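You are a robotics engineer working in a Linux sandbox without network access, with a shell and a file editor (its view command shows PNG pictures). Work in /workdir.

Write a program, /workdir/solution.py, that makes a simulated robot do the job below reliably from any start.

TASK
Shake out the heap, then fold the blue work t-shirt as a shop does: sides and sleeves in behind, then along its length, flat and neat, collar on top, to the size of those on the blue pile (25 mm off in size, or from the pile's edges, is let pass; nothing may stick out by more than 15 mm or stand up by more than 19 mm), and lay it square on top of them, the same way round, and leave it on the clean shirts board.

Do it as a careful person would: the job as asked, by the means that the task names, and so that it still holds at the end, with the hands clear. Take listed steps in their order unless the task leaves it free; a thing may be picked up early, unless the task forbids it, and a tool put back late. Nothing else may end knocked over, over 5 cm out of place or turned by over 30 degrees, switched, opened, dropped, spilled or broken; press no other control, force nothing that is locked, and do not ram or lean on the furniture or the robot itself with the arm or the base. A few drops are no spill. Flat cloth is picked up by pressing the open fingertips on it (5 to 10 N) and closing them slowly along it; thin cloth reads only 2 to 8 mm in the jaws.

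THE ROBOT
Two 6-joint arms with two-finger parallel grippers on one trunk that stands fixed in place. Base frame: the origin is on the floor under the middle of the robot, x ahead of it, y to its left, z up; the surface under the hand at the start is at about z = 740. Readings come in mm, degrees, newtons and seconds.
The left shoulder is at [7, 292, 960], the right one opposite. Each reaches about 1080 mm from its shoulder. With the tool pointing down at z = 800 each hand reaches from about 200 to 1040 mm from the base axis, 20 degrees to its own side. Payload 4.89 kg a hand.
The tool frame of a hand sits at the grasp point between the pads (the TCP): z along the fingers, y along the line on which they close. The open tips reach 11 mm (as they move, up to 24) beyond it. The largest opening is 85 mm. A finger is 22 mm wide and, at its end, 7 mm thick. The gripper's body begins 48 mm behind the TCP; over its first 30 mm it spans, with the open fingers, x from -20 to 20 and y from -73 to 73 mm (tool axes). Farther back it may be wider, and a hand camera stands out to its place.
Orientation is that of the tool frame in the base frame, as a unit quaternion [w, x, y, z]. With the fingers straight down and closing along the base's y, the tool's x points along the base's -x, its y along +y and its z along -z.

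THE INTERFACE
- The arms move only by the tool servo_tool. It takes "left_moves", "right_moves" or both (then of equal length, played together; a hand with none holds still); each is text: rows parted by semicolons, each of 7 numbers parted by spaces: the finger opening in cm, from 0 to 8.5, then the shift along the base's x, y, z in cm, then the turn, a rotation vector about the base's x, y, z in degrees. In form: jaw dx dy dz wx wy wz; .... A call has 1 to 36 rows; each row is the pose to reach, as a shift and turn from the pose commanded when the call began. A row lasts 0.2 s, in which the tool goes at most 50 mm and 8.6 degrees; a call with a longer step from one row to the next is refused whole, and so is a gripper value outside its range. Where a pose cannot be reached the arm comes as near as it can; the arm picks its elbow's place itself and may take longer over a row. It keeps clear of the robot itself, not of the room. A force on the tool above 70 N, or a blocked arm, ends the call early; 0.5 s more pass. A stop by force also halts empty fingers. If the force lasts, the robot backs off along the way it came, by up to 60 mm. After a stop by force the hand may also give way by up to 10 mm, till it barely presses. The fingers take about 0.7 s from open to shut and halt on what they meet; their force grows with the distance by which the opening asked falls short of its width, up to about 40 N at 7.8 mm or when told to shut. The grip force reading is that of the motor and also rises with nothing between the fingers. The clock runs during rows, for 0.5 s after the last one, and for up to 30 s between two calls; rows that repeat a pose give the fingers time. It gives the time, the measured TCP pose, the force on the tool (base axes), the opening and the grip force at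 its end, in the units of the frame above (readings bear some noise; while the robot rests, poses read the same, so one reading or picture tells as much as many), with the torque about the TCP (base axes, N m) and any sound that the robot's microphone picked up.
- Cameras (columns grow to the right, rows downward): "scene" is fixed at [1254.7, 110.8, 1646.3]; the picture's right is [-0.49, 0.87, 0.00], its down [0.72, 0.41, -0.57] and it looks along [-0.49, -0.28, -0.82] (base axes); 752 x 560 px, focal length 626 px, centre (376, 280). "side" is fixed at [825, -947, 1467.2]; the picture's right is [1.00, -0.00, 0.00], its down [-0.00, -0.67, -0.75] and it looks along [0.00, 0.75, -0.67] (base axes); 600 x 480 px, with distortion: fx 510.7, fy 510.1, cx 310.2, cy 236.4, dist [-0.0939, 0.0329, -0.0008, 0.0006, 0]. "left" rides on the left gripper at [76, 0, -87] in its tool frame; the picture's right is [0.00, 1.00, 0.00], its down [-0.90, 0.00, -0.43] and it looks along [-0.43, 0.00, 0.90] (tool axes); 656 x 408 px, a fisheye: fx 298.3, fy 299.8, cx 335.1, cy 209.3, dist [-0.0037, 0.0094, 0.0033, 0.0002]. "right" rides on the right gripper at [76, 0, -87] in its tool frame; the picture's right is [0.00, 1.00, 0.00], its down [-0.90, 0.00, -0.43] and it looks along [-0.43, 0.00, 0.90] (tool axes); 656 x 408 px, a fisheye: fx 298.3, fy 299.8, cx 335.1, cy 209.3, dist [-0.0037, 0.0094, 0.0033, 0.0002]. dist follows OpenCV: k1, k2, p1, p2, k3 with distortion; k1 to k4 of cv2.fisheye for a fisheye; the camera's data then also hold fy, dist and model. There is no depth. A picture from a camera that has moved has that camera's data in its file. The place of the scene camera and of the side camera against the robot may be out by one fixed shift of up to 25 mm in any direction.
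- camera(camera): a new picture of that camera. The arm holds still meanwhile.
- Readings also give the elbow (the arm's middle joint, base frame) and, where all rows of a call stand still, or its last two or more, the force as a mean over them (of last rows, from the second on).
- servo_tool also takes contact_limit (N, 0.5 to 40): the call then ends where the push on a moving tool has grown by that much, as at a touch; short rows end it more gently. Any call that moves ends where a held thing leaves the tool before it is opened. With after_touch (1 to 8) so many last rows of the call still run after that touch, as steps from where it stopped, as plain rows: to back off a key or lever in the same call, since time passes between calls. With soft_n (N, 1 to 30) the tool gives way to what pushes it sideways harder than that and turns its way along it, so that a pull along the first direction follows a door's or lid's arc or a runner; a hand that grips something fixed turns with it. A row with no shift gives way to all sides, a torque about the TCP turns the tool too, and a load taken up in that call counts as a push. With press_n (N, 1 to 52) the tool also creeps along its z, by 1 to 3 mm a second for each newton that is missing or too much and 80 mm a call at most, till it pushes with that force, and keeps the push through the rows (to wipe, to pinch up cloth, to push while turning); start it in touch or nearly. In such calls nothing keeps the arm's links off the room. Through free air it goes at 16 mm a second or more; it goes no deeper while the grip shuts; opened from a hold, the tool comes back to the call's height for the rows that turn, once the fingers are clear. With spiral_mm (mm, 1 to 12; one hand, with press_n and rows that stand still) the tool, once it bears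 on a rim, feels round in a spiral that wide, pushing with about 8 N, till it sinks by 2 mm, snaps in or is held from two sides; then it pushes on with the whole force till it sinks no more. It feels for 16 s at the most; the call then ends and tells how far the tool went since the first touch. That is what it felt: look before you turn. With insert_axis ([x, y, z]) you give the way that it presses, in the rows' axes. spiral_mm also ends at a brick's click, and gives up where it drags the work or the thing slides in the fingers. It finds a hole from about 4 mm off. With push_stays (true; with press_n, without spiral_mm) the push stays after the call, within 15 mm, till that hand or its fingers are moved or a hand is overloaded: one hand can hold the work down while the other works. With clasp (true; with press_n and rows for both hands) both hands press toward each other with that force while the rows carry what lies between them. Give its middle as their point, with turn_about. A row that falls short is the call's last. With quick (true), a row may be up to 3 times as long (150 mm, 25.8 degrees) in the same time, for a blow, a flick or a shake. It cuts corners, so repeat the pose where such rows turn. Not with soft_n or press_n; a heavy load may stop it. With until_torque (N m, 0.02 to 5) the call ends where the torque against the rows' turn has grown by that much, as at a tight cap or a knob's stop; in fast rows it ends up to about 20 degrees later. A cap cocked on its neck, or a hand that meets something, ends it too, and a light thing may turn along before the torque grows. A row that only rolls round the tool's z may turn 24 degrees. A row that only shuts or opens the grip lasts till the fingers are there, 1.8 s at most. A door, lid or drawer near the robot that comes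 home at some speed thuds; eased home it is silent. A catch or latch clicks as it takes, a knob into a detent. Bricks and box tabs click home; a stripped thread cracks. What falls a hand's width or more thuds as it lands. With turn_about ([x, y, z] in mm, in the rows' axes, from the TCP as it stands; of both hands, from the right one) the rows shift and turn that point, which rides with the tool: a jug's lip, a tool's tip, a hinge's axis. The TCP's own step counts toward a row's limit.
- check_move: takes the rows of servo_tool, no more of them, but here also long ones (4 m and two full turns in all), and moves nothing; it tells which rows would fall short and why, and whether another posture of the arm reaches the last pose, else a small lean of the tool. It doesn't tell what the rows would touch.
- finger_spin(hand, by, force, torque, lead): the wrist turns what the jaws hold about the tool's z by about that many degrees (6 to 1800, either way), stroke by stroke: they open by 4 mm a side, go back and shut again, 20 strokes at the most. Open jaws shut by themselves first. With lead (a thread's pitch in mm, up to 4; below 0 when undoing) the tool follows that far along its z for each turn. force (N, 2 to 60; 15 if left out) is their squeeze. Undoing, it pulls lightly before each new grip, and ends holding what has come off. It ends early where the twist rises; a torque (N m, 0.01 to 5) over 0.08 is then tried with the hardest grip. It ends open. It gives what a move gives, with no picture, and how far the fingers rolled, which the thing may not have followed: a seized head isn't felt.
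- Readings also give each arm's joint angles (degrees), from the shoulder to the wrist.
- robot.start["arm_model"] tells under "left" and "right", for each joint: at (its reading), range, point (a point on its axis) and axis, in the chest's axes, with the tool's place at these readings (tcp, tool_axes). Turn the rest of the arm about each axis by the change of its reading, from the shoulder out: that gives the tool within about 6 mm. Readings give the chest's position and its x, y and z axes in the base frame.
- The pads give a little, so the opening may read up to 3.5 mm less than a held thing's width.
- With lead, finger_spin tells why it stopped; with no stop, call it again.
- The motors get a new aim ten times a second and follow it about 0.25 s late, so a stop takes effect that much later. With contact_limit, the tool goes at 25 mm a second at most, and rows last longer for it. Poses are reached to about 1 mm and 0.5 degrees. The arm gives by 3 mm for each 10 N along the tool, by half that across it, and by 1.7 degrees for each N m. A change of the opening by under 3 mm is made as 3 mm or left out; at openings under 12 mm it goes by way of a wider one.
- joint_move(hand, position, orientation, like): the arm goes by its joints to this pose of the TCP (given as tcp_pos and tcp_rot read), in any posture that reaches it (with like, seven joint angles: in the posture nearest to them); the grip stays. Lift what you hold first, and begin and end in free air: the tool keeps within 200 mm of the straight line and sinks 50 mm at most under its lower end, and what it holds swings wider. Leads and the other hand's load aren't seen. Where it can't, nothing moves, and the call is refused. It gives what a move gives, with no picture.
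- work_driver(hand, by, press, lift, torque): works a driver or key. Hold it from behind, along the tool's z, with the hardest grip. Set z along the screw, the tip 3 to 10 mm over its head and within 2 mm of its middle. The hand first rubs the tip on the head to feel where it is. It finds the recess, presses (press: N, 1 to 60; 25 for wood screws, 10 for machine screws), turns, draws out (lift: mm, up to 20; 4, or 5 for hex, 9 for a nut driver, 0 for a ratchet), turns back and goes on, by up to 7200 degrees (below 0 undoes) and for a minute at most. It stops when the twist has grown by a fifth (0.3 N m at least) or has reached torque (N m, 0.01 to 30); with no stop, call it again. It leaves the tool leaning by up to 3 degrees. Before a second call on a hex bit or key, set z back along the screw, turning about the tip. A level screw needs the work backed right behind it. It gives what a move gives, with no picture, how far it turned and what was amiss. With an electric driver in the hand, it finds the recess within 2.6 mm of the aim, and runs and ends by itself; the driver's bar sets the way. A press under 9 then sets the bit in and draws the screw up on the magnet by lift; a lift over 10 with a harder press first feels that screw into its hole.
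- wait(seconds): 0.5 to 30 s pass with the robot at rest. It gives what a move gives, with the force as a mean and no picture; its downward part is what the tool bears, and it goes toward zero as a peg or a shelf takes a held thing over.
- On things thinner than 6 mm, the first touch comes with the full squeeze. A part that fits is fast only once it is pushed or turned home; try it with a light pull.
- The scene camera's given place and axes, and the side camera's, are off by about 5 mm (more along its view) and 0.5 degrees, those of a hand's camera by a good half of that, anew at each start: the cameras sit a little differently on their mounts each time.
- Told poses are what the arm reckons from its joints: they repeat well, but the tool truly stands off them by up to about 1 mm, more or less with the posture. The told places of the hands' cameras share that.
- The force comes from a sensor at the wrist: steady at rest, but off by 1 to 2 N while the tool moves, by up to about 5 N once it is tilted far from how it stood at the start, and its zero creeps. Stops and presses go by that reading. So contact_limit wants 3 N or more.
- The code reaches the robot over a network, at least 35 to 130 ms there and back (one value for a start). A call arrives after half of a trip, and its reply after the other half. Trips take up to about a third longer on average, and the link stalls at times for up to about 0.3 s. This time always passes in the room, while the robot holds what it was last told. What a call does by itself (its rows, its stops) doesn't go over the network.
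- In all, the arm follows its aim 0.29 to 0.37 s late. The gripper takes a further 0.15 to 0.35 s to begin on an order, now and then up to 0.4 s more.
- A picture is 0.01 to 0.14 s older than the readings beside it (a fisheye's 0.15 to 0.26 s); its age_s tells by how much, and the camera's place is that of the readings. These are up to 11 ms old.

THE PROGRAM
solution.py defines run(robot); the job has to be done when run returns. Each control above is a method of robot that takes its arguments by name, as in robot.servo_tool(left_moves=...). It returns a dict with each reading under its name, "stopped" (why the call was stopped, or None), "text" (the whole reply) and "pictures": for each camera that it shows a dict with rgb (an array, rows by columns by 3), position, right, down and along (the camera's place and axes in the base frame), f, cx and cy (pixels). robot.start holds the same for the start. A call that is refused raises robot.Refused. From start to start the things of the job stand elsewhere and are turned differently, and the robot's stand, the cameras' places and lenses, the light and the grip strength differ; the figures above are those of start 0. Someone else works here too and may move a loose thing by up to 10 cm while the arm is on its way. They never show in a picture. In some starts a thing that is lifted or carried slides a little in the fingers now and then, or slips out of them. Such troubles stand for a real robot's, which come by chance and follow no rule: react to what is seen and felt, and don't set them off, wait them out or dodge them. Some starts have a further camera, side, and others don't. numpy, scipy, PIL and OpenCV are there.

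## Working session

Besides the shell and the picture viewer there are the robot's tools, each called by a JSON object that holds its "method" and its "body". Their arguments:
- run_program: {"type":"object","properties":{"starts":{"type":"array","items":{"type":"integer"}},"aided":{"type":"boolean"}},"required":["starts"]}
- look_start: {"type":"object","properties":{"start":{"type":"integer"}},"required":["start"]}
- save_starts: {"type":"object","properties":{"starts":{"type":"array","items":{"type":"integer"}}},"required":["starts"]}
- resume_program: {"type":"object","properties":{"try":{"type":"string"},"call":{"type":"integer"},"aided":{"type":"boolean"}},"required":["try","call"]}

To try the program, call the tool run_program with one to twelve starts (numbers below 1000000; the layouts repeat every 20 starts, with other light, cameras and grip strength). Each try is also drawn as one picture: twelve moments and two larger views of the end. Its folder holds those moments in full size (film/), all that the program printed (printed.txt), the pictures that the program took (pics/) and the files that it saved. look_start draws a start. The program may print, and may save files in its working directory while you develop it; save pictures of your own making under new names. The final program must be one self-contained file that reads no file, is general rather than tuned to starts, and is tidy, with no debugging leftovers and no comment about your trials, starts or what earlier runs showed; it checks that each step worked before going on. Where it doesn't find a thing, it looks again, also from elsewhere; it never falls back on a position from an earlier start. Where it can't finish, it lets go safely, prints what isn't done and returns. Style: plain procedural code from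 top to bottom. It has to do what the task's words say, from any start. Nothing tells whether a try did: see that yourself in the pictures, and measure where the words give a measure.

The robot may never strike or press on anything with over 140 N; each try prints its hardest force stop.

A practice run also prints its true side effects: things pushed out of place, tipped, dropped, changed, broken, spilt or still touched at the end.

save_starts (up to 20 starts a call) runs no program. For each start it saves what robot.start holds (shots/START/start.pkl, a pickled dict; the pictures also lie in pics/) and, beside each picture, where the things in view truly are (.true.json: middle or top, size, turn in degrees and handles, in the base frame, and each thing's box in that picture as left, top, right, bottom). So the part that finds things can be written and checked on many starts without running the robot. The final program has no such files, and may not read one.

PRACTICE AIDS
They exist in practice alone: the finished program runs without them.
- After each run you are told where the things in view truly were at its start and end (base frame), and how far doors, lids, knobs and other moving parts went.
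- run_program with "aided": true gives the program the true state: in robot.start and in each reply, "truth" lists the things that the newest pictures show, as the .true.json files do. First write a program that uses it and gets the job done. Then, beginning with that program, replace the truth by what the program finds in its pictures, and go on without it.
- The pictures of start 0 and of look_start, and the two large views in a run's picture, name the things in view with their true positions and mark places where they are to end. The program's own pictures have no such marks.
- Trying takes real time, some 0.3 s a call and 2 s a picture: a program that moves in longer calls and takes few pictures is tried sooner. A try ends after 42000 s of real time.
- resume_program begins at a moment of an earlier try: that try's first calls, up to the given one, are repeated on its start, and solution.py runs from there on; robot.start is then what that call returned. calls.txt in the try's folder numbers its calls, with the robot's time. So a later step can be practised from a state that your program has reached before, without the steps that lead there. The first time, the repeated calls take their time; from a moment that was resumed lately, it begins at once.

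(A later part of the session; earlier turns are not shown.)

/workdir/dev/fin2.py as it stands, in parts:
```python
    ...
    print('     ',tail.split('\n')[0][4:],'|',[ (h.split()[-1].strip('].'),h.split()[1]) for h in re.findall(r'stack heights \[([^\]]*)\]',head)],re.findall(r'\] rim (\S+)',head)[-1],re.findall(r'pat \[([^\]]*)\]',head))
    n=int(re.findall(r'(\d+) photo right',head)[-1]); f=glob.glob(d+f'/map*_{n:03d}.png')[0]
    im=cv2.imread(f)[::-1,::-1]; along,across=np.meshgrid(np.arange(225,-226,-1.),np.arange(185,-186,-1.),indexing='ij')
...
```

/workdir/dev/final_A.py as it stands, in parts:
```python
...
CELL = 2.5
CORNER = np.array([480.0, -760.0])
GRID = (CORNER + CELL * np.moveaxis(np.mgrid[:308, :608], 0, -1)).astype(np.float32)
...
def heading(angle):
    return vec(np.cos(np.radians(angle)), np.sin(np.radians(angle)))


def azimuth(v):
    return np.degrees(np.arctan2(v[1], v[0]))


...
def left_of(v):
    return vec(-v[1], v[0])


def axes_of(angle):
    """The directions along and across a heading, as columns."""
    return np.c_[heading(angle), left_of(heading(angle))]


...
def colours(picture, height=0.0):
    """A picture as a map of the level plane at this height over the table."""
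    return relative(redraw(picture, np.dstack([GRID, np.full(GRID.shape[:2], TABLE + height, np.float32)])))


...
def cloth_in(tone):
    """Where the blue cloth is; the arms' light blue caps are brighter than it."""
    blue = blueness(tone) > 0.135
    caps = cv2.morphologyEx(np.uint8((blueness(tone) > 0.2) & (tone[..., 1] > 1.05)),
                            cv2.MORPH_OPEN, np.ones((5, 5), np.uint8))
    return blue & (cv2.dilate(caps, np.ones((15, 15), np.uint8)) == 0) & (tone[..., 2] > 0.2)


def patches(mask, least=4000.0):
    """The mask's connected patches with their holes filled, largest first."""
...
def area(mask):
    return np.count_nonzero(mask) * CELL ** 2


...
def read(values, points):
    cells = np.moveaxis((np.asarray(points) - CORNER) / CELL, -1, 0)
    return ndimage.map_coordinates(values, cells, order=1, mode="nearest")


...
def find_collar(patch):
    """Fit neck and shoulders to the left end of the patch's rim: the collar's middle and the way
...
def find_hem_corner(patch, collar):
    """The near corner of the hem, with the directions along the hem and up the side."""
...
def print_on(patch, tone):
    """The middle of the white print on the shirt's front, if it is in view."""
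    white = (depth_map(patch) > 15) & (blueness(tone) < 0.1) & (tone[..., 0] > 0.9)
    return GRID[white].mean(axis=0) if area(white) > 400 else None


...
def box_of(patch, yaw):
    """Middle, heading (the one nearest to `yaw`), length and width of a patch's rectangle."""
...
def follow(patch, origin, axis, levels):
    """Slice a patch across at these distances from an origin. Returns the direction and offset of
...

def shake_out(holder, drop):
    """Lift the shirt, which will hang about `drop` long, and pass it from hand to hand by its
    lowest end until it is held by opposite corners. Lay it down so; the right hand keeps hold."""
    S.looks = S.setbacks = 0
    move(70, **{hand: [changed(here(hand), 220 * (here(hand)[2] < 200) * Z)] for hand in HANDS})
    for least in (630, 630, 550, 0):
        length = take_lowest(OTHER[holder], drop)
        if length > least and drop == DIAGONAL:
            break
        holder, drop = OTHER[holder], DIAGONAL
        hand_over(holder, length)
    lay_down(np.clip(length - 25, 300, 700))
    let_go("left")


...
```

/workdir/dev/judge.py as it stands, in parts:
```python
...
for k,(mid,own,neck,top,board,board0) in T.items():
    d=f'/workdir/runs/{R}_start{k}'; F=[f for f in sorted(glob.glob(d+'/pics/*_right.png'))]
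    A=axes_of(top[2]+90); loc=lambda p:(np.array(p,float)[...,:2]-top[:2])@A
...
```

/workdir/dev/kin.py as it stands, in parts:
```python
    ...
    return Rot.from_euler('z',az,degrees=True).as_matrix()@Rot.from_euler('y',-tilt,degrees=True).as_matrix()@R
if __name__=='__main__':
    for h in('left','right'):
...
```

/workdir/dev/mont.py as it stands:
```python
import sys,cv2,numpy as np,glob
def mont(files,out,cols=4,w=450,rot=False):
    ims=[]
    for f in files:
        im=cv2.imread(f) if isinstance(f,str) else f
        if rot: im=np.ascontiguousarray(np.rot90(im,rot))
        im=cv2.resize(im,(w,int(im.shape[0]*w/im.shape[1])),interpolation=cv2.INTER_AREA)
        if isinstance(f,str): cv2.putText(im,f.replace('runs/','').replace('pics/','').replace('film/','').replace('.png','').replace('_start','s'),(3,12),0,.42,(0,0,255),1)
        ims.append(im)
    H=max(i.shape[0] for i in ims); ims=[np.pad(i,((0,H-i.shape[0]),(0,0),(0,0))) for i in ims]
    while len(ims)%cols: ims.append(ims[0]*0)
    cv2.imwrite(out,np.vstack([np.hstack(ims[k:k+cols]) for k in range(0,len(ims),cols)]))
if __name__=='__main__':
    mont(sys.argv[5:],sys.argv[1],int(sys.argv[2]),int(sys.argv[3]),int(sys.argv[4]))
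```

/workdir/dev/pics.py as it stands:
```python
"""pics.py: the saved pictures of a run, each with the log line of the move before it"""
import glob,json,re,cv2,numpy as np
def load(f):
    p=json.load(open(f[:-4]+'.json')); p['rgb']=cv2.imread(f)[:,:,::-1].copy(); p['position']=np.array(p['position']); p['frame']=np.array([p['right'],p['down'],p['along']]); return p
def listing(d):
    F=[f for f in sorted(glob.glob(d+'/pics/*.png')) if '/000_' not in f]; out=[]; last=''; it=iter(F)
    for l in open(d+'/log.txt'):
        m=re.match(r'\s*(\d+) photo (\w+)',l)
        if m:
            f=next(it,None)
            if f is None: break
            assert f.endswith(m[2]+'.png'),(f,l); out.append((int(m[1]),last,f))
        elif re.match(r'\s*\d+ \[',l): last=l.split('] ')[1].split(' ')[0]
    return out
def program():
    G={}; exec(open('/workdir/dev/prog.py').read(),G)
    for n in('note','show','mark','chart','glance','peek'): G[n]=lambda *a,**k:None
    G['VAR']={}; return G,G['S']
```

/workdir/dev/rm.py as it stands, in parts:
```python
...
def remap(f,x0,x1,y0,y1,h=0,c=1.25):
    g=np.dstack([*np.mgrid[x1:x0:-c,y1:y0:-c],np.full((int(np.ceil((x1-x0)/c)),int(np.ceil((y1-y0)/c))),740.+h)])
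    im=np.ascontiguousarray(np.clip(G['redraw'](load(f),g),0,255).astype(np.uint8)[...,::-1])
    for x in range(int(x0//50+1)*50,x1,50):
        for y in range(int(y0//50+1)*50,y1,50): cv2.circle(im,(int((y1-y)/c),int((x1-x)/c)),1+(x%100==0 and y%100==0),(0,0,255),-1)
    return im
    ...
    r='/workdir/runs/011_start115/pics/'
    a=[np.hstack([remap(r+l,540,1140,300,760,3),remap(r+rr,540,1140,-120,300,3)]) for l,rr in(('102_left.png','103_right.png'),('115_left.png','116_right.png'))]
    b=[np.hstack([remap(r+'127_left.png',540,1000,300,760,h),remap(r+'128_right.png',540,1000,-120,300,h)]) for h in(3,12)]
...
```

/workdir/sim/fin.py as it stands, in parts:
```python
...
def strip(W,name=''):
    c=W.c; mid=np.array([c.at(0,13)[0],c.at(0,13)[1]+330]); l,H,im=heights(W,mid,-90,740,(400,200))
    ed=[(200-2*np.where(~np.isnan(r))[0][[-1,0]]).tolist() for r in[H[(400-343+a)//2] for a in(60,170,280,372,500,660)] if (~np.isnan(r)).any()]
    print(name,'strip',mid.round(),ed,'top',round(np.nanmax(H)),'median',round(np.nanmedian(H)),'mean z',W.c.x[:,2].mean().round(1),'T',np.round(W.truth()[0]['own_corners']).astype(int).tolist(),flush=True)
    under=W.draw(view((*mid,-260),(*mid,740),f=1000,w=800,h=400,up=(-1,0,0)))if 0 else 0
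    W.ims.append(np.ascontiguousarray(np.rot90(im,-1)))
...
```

View /workdir/runs/021_start309/film.png

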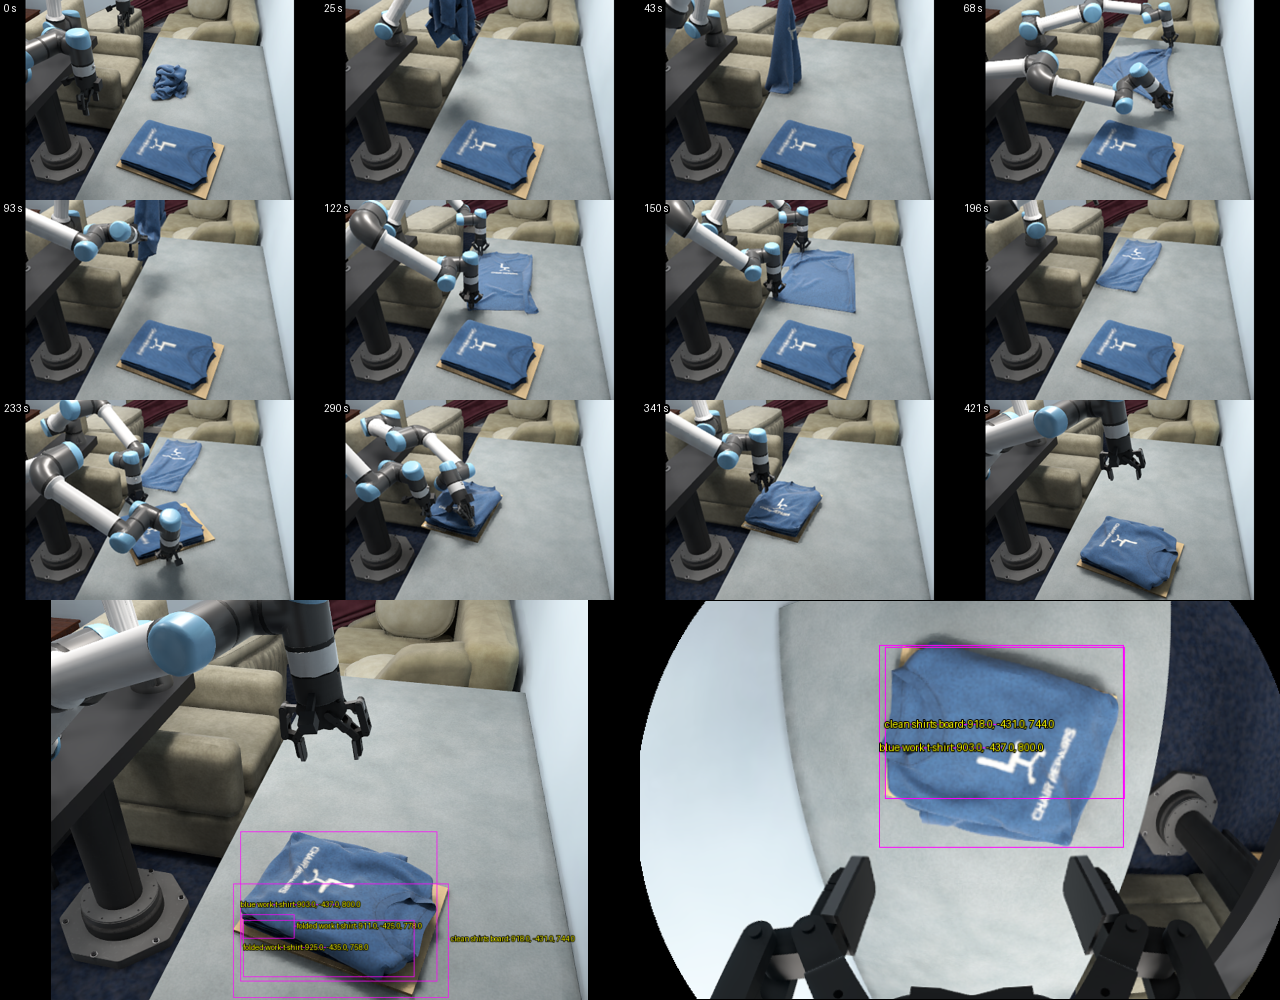

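```bash
cd /workdir; cat > dev/strips.py <<'E'
"""strips.py RUN: flat shirt and strip of each unaided try, with what the program measured"""
import sys; sys.path.insert(0,'/workdir/dev')
from pics import *
G,S=program(); globals().update({k:v for k,v in G.items() if not k.startswith('__')})
R=sys.argv[1]; rows=[]
def pairs(d):
    F=sorted(f for f in glob.glob(d+'/pics/*.png') if '/000_' not in f); out=[]
    for a,b in zip(F,F[1:]):
        if a.endswith('left.png') and b.endswith('right.png') and int(b.split('/')[-1][:3])-int(a.split('/')[-1][:3])<=2:
            pa,pb=load(a),load(b)
            if abs(pa['position'][2]-pb['position'][2])<15 and pa['position'][2]>1200: out.append((pa,pb,a))
    return out
def tone_of(pa,pb):
    ya,yb=pa['position'][1],pb['position'][1]
    t=np.where((abs(GRID[...,1:]-ya)<abs(GRID[...,1:]-yb)),colours(pa),colours(pb))
    return t,patches(cloth_in(t)&((GRID[...,0]>600)|(GRID[...,0]>535)&(t[...,2]>.55))&(GRID[...,1]>-130))[0]
if __name__=='__main__':
  tiles=[]
  for d in sorted(glob.glob(f'/workdir/runs/{R}_start*')):
    P=pairs(d); t0,m0=tone_of(*P[-2][:2]); t1,m1=tone_of(*P[-1][:2])
    box=box_of(m1,82); axis=-heading(box.yaw); middle=box.middle-(box.length/2-6)*axis; levels=np.arange(55,688-40,15)
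    axis,off,far,near=follow(m1,middle,axis,levels)
    print(d[-3:],len(P),P[-1][2][-12:],'ax',round(azimuth(axis),1),'near',near[::4].round().astype(int).tolist(),'far',far[::4].round().astype(int).tolist())
    dn,ac=np.meshgrid(np.arange(-30,720,1.5),np.arange(-200,200,1.5),indexing='ij'); q=(middle+off*left_of(axis)+np.dstack([dn,ac])@axes_of(azimuth(axis)).T-CORNER)/CELL
    im=np.uint8(np.clip(cv2.remap(t1,np.float32(q[...,1]),np.float32(q[...,0]),cv2.INTER_CUBIC)[...,::-1]*190,0,255)).copy()
    for a in(-143,0,143): cv2.line(im,(int((a+200)/1.5),0),(int((a+200)/1.5),500),(0,255,0),1)
    cv2.putText(im,d[-3:],(3,20),0,.7,(0,0,255),2); tiles.append(im)
    f=np.uint8(np.clip(t0[30:290,230:608,::-1]*190,0,255)).transpose(1,0,2)[::-1].copy(); cv2.putText(f,d[-3:],(3,20),0,.7,(0,0,255),2); rows.append(f)
  for T,n in((tiles,'a'),(rows,'b')):
    T+=[np.zeros_like(T[0])]*(-len(T)%6); cv2.imwrite(f'/workdir/v/{n}.png',np.vstack([np.hstack(T[i:i+6]) for i in range(0,len(T),6)]))
E
python3 dev/strips.py 021
```

```text
300 4 094_left.png ax -97.2 near [-142, -136, -129, -126, -127, -124, -124, -124, -126, -126] far [146, 144, 143, 141, 139, 139, 139, 134, 134, 134]
301 5 108_left.png ax -98.1 near [-149, -145, -144, -141, -142, -144, -145, -142, -136, -130] far [140, 144, 147, 151, 151, 142, 141, 134, 130, 136]
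302 4 094_left.png ax -99.0 near [-141, -139, -135, -131, -129, -135, -130, -126, -126, -122] far [145, 147, 149, 150, 150, 140, 139, 136, 132, 135]
303 4 092_left.png ax -98.2 near [-143, -139, -135, -129, -131, -127, -129, -127, -126, -129] far [146, 145, 146, 147, 148, 146, 143, 139, 135, 133]
304 4 098_left.png ax -97.7 near [-140, -135, -127, -124, -126, -125, -125, -124, -123, -123] far [140, 144, 144, 147, 147, 145, 144, 141, 134, 132]
305 5 113_left.png ax -98.7 near [-147, -143, -137, -133, -133, -139, -136, -132, -127, -123] far [144, 148, 149, 151, 150, 143, 143, 143, 138, 133]
306 5 116_left.png ax -97.6 near [-140, -138, -134, -130, -130, -132, -132, -129, -128, -128] far [139, 144, 144, 145, 145, 146, 144, 141, 137, 133]
307 5 109_left.png ax -97.7 near [-141, -143, -140, -139, -139, -136, -136, -130, -125, -117] far [151, 150, 150, 153, 151, 155, 147, 140, 129, 129]
308 5 110_left.png ax -96.7 near [-150, -143, -136, -133, -132, -129, -130, -130, -129, -129] far [148, 147, 146, 144, 136, 145, 142, 139, 136, 131]
309 5 109_left.png ax -96.9 near [-141, -141, -137, -134, -135, -128, -123, -121, -118, -119] far [142, 144, 143, 143, 143, 148, 137, 131, 123, 126]
310 4 093_left.png ax -97.9 near [-139, -140, -137, -134, -133, -127, -124, -122, -122, -123] far [147, 148, 149, 149, 148, 151, 142, 137, 131, 132]
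311 4 096_left.png ax -97.3 near [-136, -141, -138, -133, -135, -130, -130, -132, -132, -127] far [140, 145, 147, 147, 143, 145, 138, 138, 136, 133]
```

View /workdir/v/a.png

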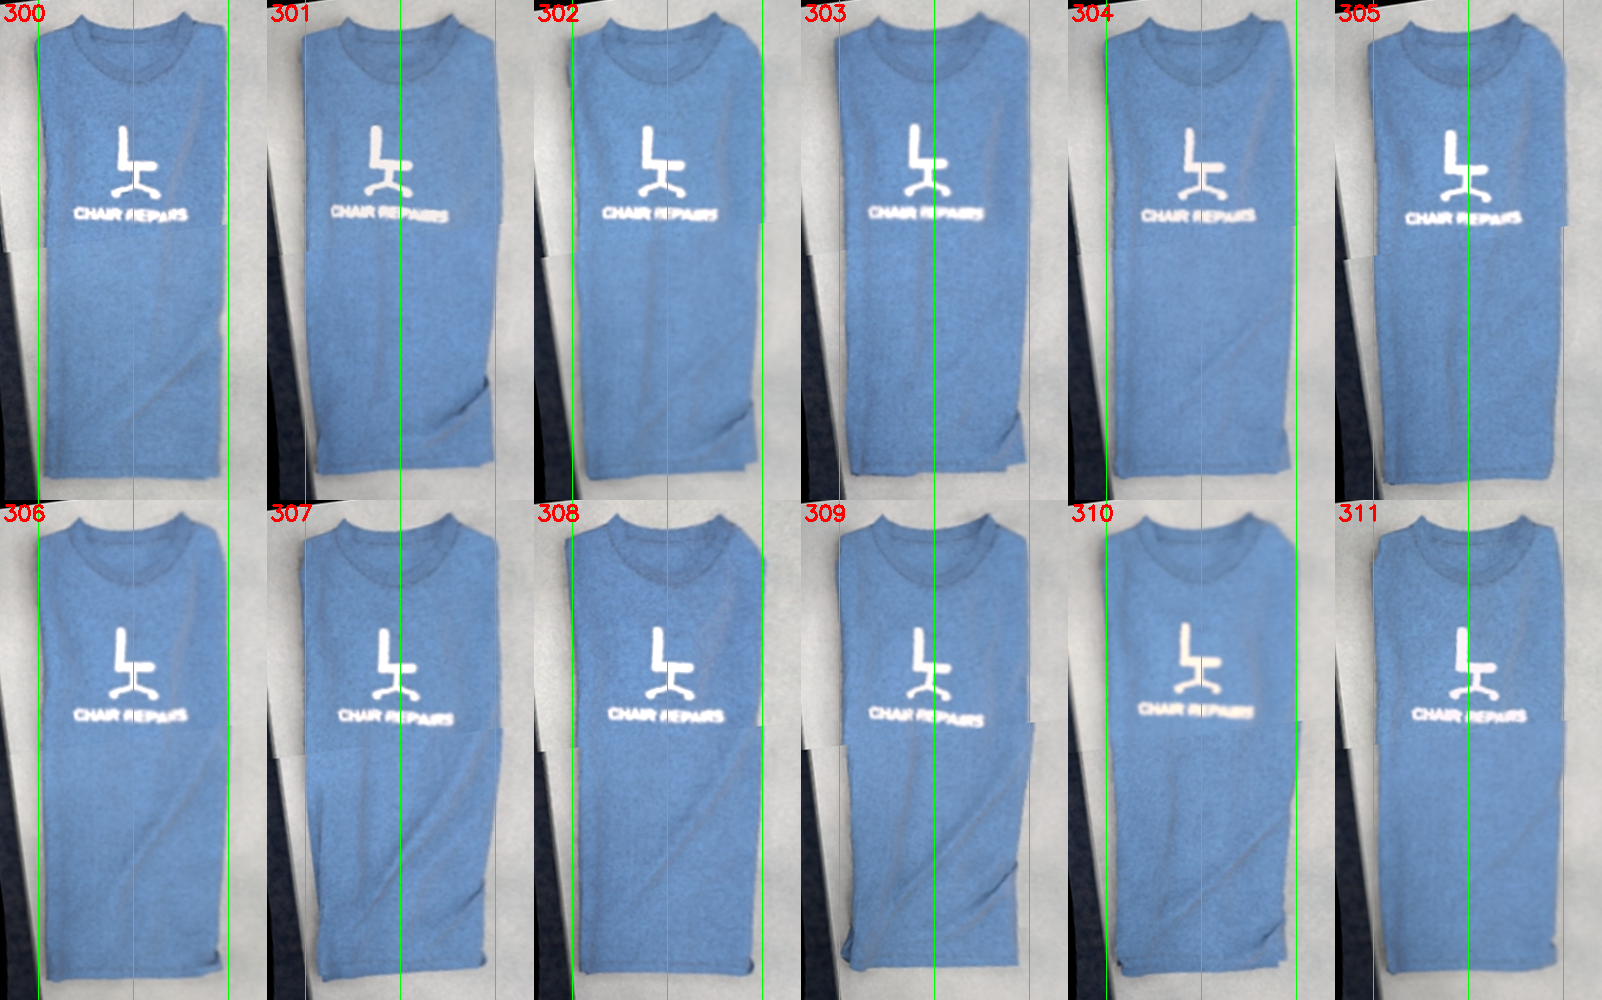

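View /workdir/v/b.png

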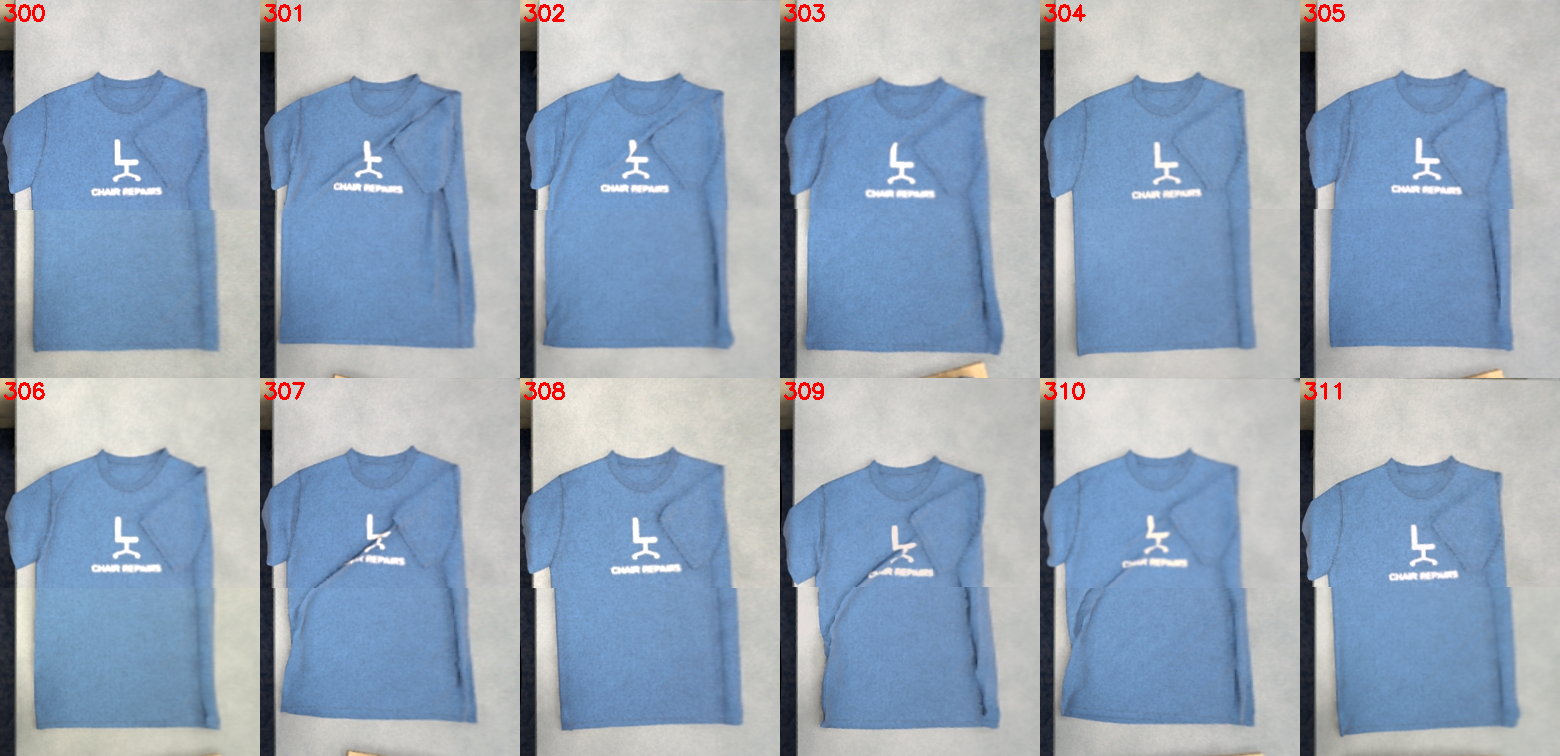

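```bash
cd /workdir; cat > /tmp/t.py <<'E'
import sys; sys.path.insert(0,'dev'); sys.argv=['','021']
from strips import *
from mont import mont
fs=[]
for d in sorted(glob.glob('/workdir/runs/021_start*')):
    P=pairs(d); a=int(P[-2][2][-12:-9])+2; b=int(P[-1][2][-12:-9])
    f=[x for x in sorted(glob.glob(d+'/pics/*_right.png')) if a<int(x[-13:-10])<b]; print(d[-3:],[x[-13:] for x in f])
    im=cv2.imread(f[-1])[20:380,110:560].copy(); cv2.putText(im,d[-3:],(3,20),0,.7,(0,0,255),2); fs.append(im)
mont(fs,'v/a.png',4,400)
E
python3 /tmp/t.py
```

```text
300 ['088_right.png']
301 ['102_right.png']
302 ['088_right.png']
303 ['086_right.png']
304 ['092_right.png']
305 ['106_right.png']
306 ['110_right.png']
307 ['103_right.png']
308 ['104_right.png']
309 ['102_right.png']
310 ['087_right.png']
311 ['090_right.png']
```

View /workdir/v/a.png

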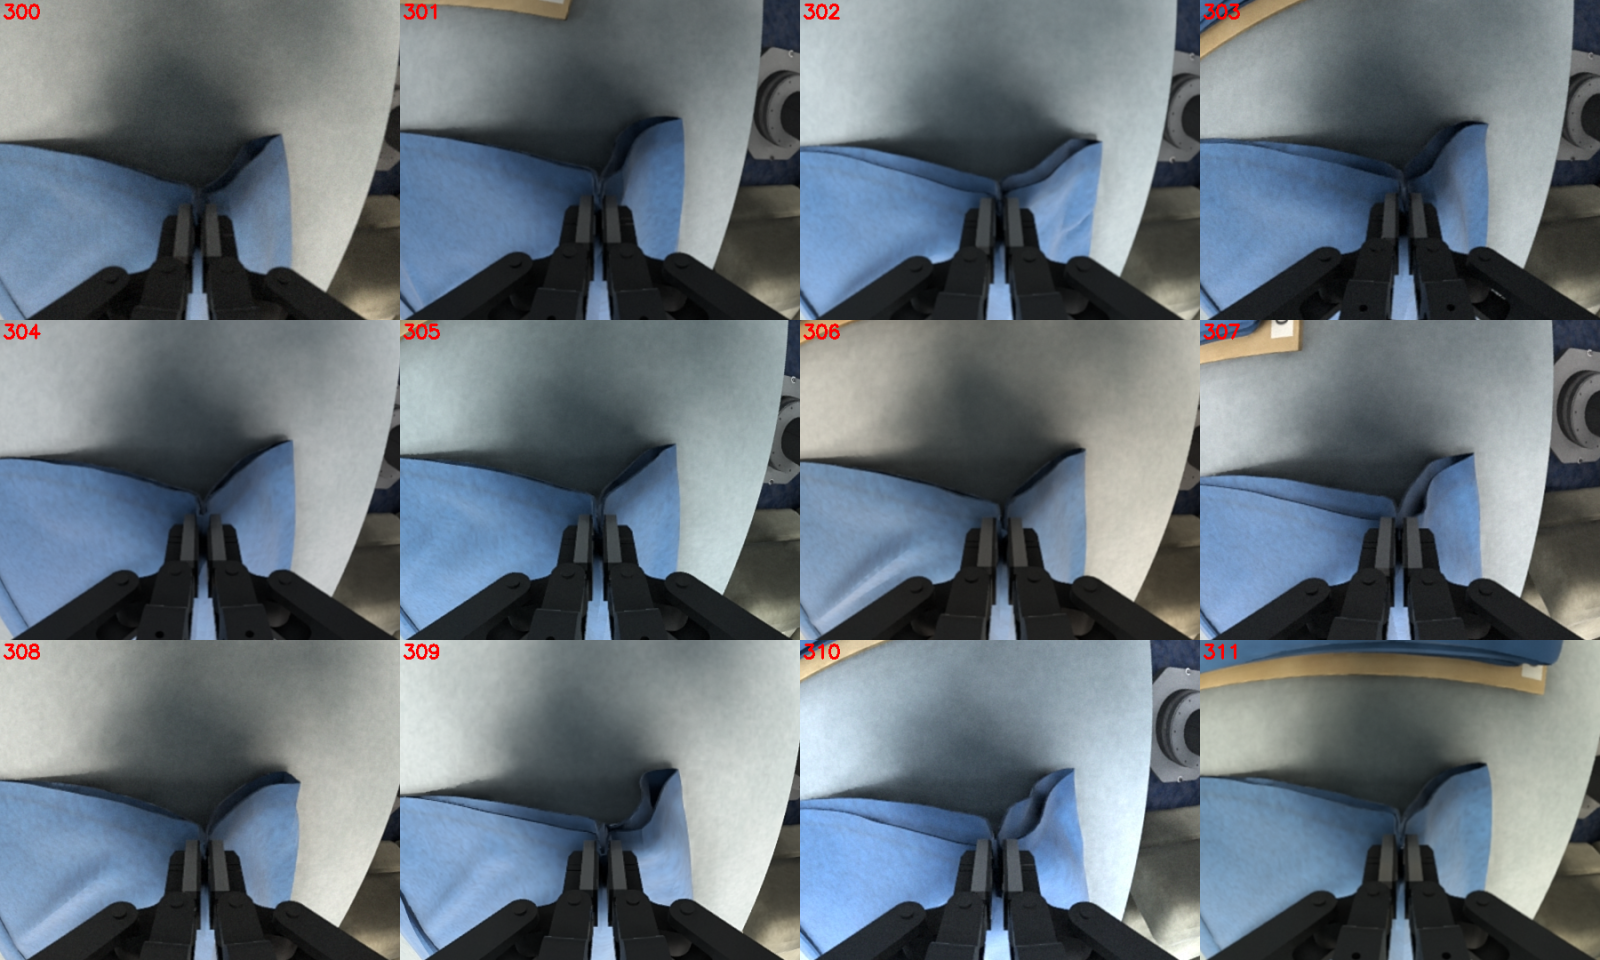

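```bash
cd /workdir; cat > /tmp/t.py <<'E'
import sys; sys.path.insert(0,'dev'); ks=sys.argv[2:]; out=sys.argv[1]
from strips import *
rows=[]
for k in ks:
    d=glob.glob(f'/workdir/runs/*_start{k}')[-1]; P=pairs(d); row=[]
    for pa,pb,n in P[1:-1]:
        t,m=tone_of(pa,pb); f=np.uint8(np.clip(t[20:300,240:608,::-1]*190,0,255)).transpose(1,0,2)[::-1].copy(); cv2.putText(f,k+' '+n[-12:-9],(3,20),0,.7,(0,0,255),2); row.append(f)
    row=[np.zeros_like(row[0])]*(3-len(row))+row[-3:]; rows.append(np.hstack(row))
rows+=[np.zeros_like(rows[0])]*(len(rows)%2)
cv2.imwrite(out,np.vstack([np.hstack(rows[i:i+2]) for i in range(0,len(rows),2)]))
E
python3 /tmp/t.py v/a.png 307 309 310 301 302 305 306 308
```

```text
(no output)
```

View /workdir/v/a.png

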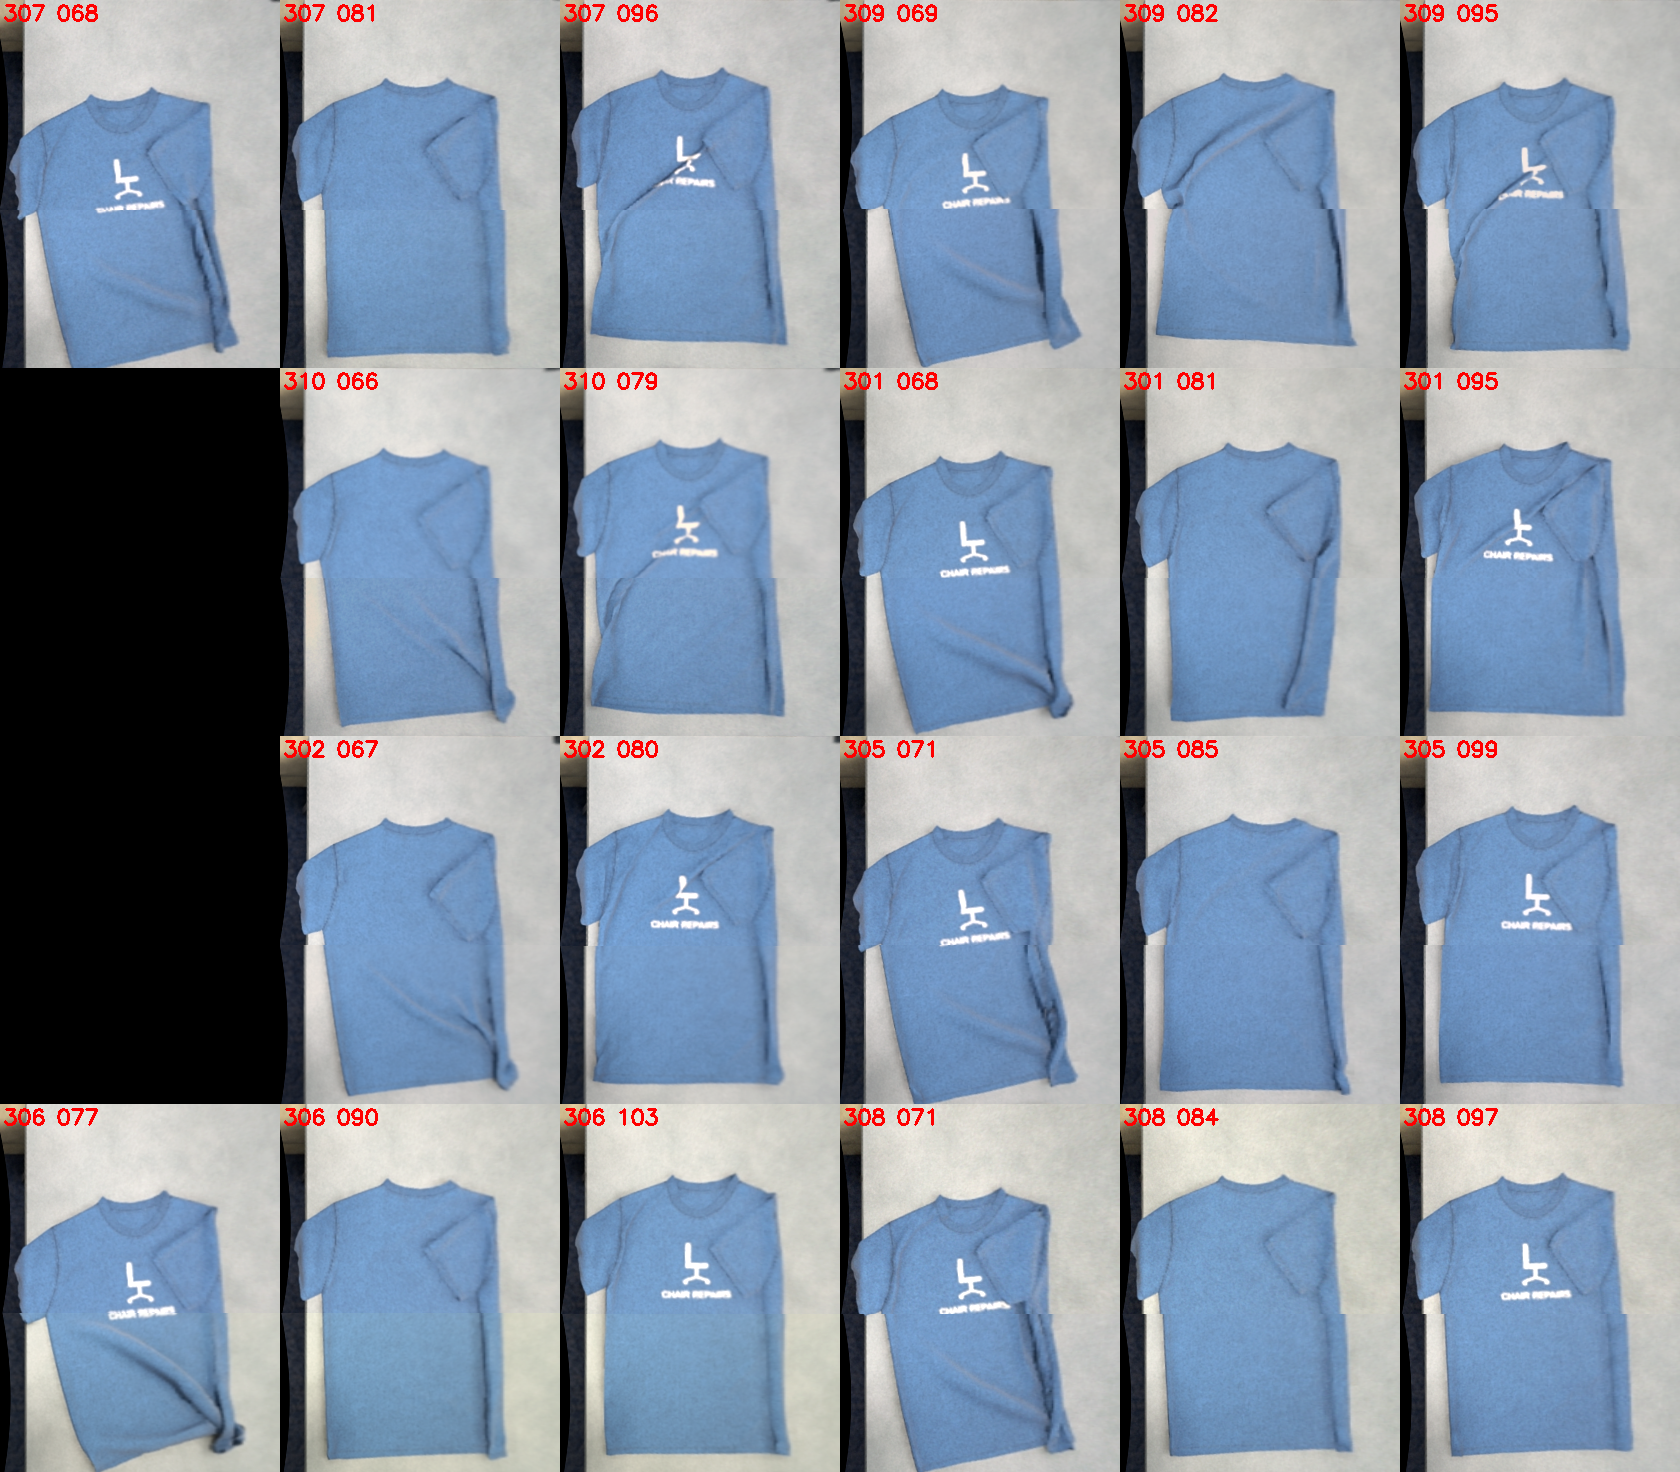

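```bash
cd /workdir; cat > dev/pleat.py <<'E'
"""pleat.py: outline features of every lay seen with both cameras"""
import sys,os,pickle; sys.path.insert(0,'/workdir/dev')
from strips import *
out=[]
for R in sys.argv[1:]:
  for d in sorted(glob.glob(f'/workdir/runs/{R}_start*')):
    L={}; lines=[]
    if os.path.exists(d+'/log.txt'):
        L={f:n for n,_,f in listing(d)}; lines=open(d+'/log.txt').read().split('\n')
    for i,(pa,pb,n) in enumerate(pairs(d)):
        try: t,m=tone_of(pa,pb)
        except IndexError: continue
        if area(m)<230000: continue
        S.hem_y=GRID[m][:,1].min(); S.edge=595
        c=find_collar(m); h=c and find_hem_corner(m,c)
        if not h: continue
        lay=[]
        if n in L:
            j=[q for q,l in enumerate(lines) if l.startswith(f'{L[n]:3d} photo')][0]
            lay=[l for l in lines[max(j-26,0):j] if re.match(r'\s*\d+ \[',l)][-11:]
        out.append(dict(run=R,start=d[-3:],i=i,name=n,tone=np.float16(t[:300,200:]),patch=m,collar=c,corner=h,front=print_on(m,t) is not None,lay=lay))
pickle.dump(out,open('/tmp/lays.pkl','wb')); print(len(out))
E
python3 dev/pleat.py 015 016 017 021; grep -n -B14 -A3 "hem corner" runs/017_start402/log.txt | grep -v "  T \|  P " | cut -c1-215 | tail -22
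```

```text
57
92- 55 photo left
94- 56 photo right
96-      collar [872. 539. -89.] error 2.39
97-      area 289306.25 front False looks 2
98:      hem corner [ 692. -140.] [ 684. -139.] hem 5 side 98 from collar 704 flaw 12
99- 57 [ 5408s t=111.0] spread_further>pinch>move {'quick': True} l:[684,473,3,-89,0,0] F[0.4,-0.2,0.7] w36.1 g0 r:[710,-118,3,90,0,0] F[-0.3,-0.6,0.7] w36.1 g0
100- 58 [ 5584s t=114.2] spread_further>pinch>work_jaws {'press_n': 7} l:[685,473,2,-89,0,0] F[0.9,-0.8,6.7] w11.7 g2 r:[711,-118,3,90,1,0] F[-0.5,1.1,5.4] w10.8 g2
101- 59 [ 6014s t=121.2] fold_lengthwise>spread_further>pinch  l:[684,473,3,-89,0,0] F[0.2,-0.7,2.0] w2.9 g6 r:[710,-118,3,90,0,0] F[0.6,-0.3,1.1] w2.9 g30
102- 60 [ 6170s t=124.5] spread_further>lay_down>move {'quick': True} l:[589,515,589,-90,0,0] F[-0.5,-1.0,-0.3] w2.9 g5 r:[589,-91,589,90,2,1] F[0.0,0.3,-0.9] w2.9 g30
103- 61 [ 6257s t=126.9] lay_down>shake>shake {'quick': True} l:[589,516,589,-90,0,0] F[0.1,-0.9,-1.2] w2.9 g5 r:[590,-90,589,90,2,1] F[-0.2,0.3,-1.2] w2.9 g30
104- 62 photo scene
106- 63 [ 6487s t=132.4] spread_further>lay_down>move  l:[1015,516,31,-90,10,1] F[-1.0,-0.4,0.2] w2.9 g5 r:[1057,-90,31,90,33,11] F[0.4,0.2,-0.2] w2.4 g30
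107- 64 [ 6550s t=134.6] fold_lengthwise>spread_further>let_go  l:[1007,516,74,-90,10,1] F[-0.7,0.2,0.1] w40.7 g0 r:[1032,-99,67,90,34,11] F[0.3,0.3,-0.8] w40.5 g0
108- 65 [ 6557s t=137.4] spread_further>see_shirt>move {'quick': True} l:[610,450,440,0,20,0] F[-2.4,1.3,0.7] w85.1 g0 r:[610,20,440,0,20,0] F[-0.3,0.1,-0.2] w84.7 g0
109- 66 photo left
111- 67 photo right
113-      collar [862. 567. -89.] error 2.24
114-      area 300887.5 front True looks 3
115:      hem corner [ 618. -102.] [ 608. -105.] hem 0 side 90 from collar 719 flaw 5
116-      g span 613
117- 68 [ 6590s t=140.6] take_fold_line>pinch>move {'quick': True} l:[713,522,3,-89,0,0] F[0.2,-0.1,0.7] w36.1 g0 r:[718,-87,1,90,0,0] F[-0.5,-0.1,-0.3] w53.9 g0
118- 69 [ 6764s t=144.2] take_fold_line>pinch>work_jaws {'press_n': 7} l:[713,522,3,-89,0,0] F[1.2,0.9,6.5] w11.7 g2 r:[718,-86,3,90,1,0] F[0.3,-0.8,7.4] w11.2 g3
```

```bash
cd /workdir; for r in 014 015 016 017 021; do echo $r $(ls runs/${r}_start*/pics/*.png 2>/dev/null | wc -l) $(ls runs/${r}_start*/map*.png 2>/dev/null | wc -l); done; python3 - <<'E'
import pickle,collections
L=pickle.load(open('/tmp/lays.pkl','rb')); print(collections.Counter((l['run'],l['start']) for l in L))
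E
ls runs/017_start402/pics | grep png | tr '\n' ' '; df -h /workdir | tail -1
```

```text
014 0 192
015 0 184
016 0 216
017 787 206
021 552 0
Counter({('017', '406'): 3, ('017', '409'): 3, ('017', '410'): 3, ('017', '418'): 3, ('017', '419'): 3, ('021', '301'): 3, ('021', '305'): 3, ('021', '306'): 3, ('021', '307'): 3, ('021', '308'): 3, ('021', '309'): 3, ('017', '402'): 2, ('017', '403'): 2, ('017', '413'): 2, ('017', '414'): 2, ('017', '416'): 2, ('017', '417'): 2, ('021', '300'): 2, ('021', '302'): 2, ('021', '303'): 2, ('021', '304'): 2, ('021', '310'): 2, ('021', '311'): 2})
000_left.png 000_right.png 000_scene.png 000_side.png 002_right.png 004_right.png 007_right.png 009_right.png 012_right.png 014_right.png 017_left.png 018_right.png 027_left.png 029_left.png 032_left.png 042_right.png 044_right.png 046_right.png 052_scene.png 057_left.png 068_scene.png 073_left.png 074_right.png 082_scene.png 087_left.png 088_right.png 094_right.png 097_scene.png 098_side.png 103_left.png 104_right.png 106_left.png 108_left.png 111_left.png 113_left.png 115_right.png 124_right.png 132_right.png 138_right.png 144_scene.png 145_side.png 148_scene.png 152_scene.png 156_scene.png 160_scene.png 164_scene.png 169_scene.png 174_scene.png 176_right.png 178_right.png 180_right.png 182_right.png 188_right.png 190_right.png 192_right.png 194_right.png 195_scene.png 197_right.png 205_right.png 213_right.png 221_right.png /dev/vda        252G  2.9G   79G   4% /
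```

```bash
cd /workdir; cat > dev/pleat.py <<'E'
"""pleat.py: every lay from two flat pinches, with the log lines that led to it"""
import sys,os,pickle; sys.path.insert(0,'/workdir/dev')
from strips import *
out=[]
def add(R,d,i,t,m,lay):
    S.hem_y=GRID[m][:,1].min(); S.edge=595
    c=find_collar(m); h=c and find_hem_corner(m,c)
    out.append(dict(run=R,start=d[-3:],i=i,tone=np.float16(t),patch=m,collar=c,corner=h,front=print_on(m,t) is not None,lay=lay))
for R in ('014','015','016','017','021'):
  for d in sorted(glob.glob(f'/workdir/runs/{R}_start*')):
    if R=='021':
        for i,(pa,pb,n) in enumerate(pairs(d)[2:-1]): add(R,d,i,*tone_of(pa,pb),[])
        continue
    if not os.path.exists(d+'/log.txt'): continue
    lines=open(d+'/log.txt').read().split('\n'); i=0
    for j,l in enumerate(lines):
        if not l.strip().startswith('area'): continue
        calls=[q for q in lines[:j] if re.match(r'\s*\d+ \[',q)]; n=int([q for q in lines[:j] if re.match(r'\s*\d+ photo',q)][-1].split()[0])
        pin=[q for q in calls[-12:] if 'work_jaws' in q and 'press_n' in q]
        if not pin or 'lay_down' not in ''.join(calls[-4:]) or 'shake_out' in ''.join(calls[-4:]): continue
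        w=re.findall(r' w(\S+) ',pin[-1])
        if min(map(float,w))<6: continue
        im=cv2.imread(glob.glob(d+f'/map*_{n:03d}.png')[0])[::-1,::-1]; y=(im==(0,255,255)).all(-1)
        m=patches(ndimage.binary_fill_holes(y))[0]
        add(R,d,i,np.float32(im[...,::-1])/160,m,calls[calls.index(pin[-1])-1:]); i+=1
pickle.dump(out,open('/tmp/lays.pkl','wb')); print(len(out))
tiles=[]
for k,o in enumerate(out):
    f=np.uint8(np.clip(np.float32(o['tone'])[20:260,230:580,::-1]*200,0,255)).transpose(1,0,2)[::-1]; f=cv2.resize(f,None,fx=.66,fy=.66,interpolation=cv2.INTER_AREA); cv2.putText(f,f"{k} {o['start']}.{o['i']}",(3,14),0,.5,(0,0,255),1); tiles.append(f)
tiles+=[np.zeros_like(tiles[0])]*(-len(tiles)%11)
cv2.imwrite('/workdir/v/a.png',np.vstack([np.hstack(tiles[i:i+11]) for i in range(0,len(tiles),11)]))
E
python3 dev/pleat.py
```

```text
Traceback (most recent call last):
  File "/workdir/dev/pleat.py", line 3, in <module>
    from strips import *
  File "/workdir/dev/strips.py", line 5, in <module>
    R=sys.argv[1]; rows=[]
      ~~~~~~~~^^^
IndexError: list index out of range
```

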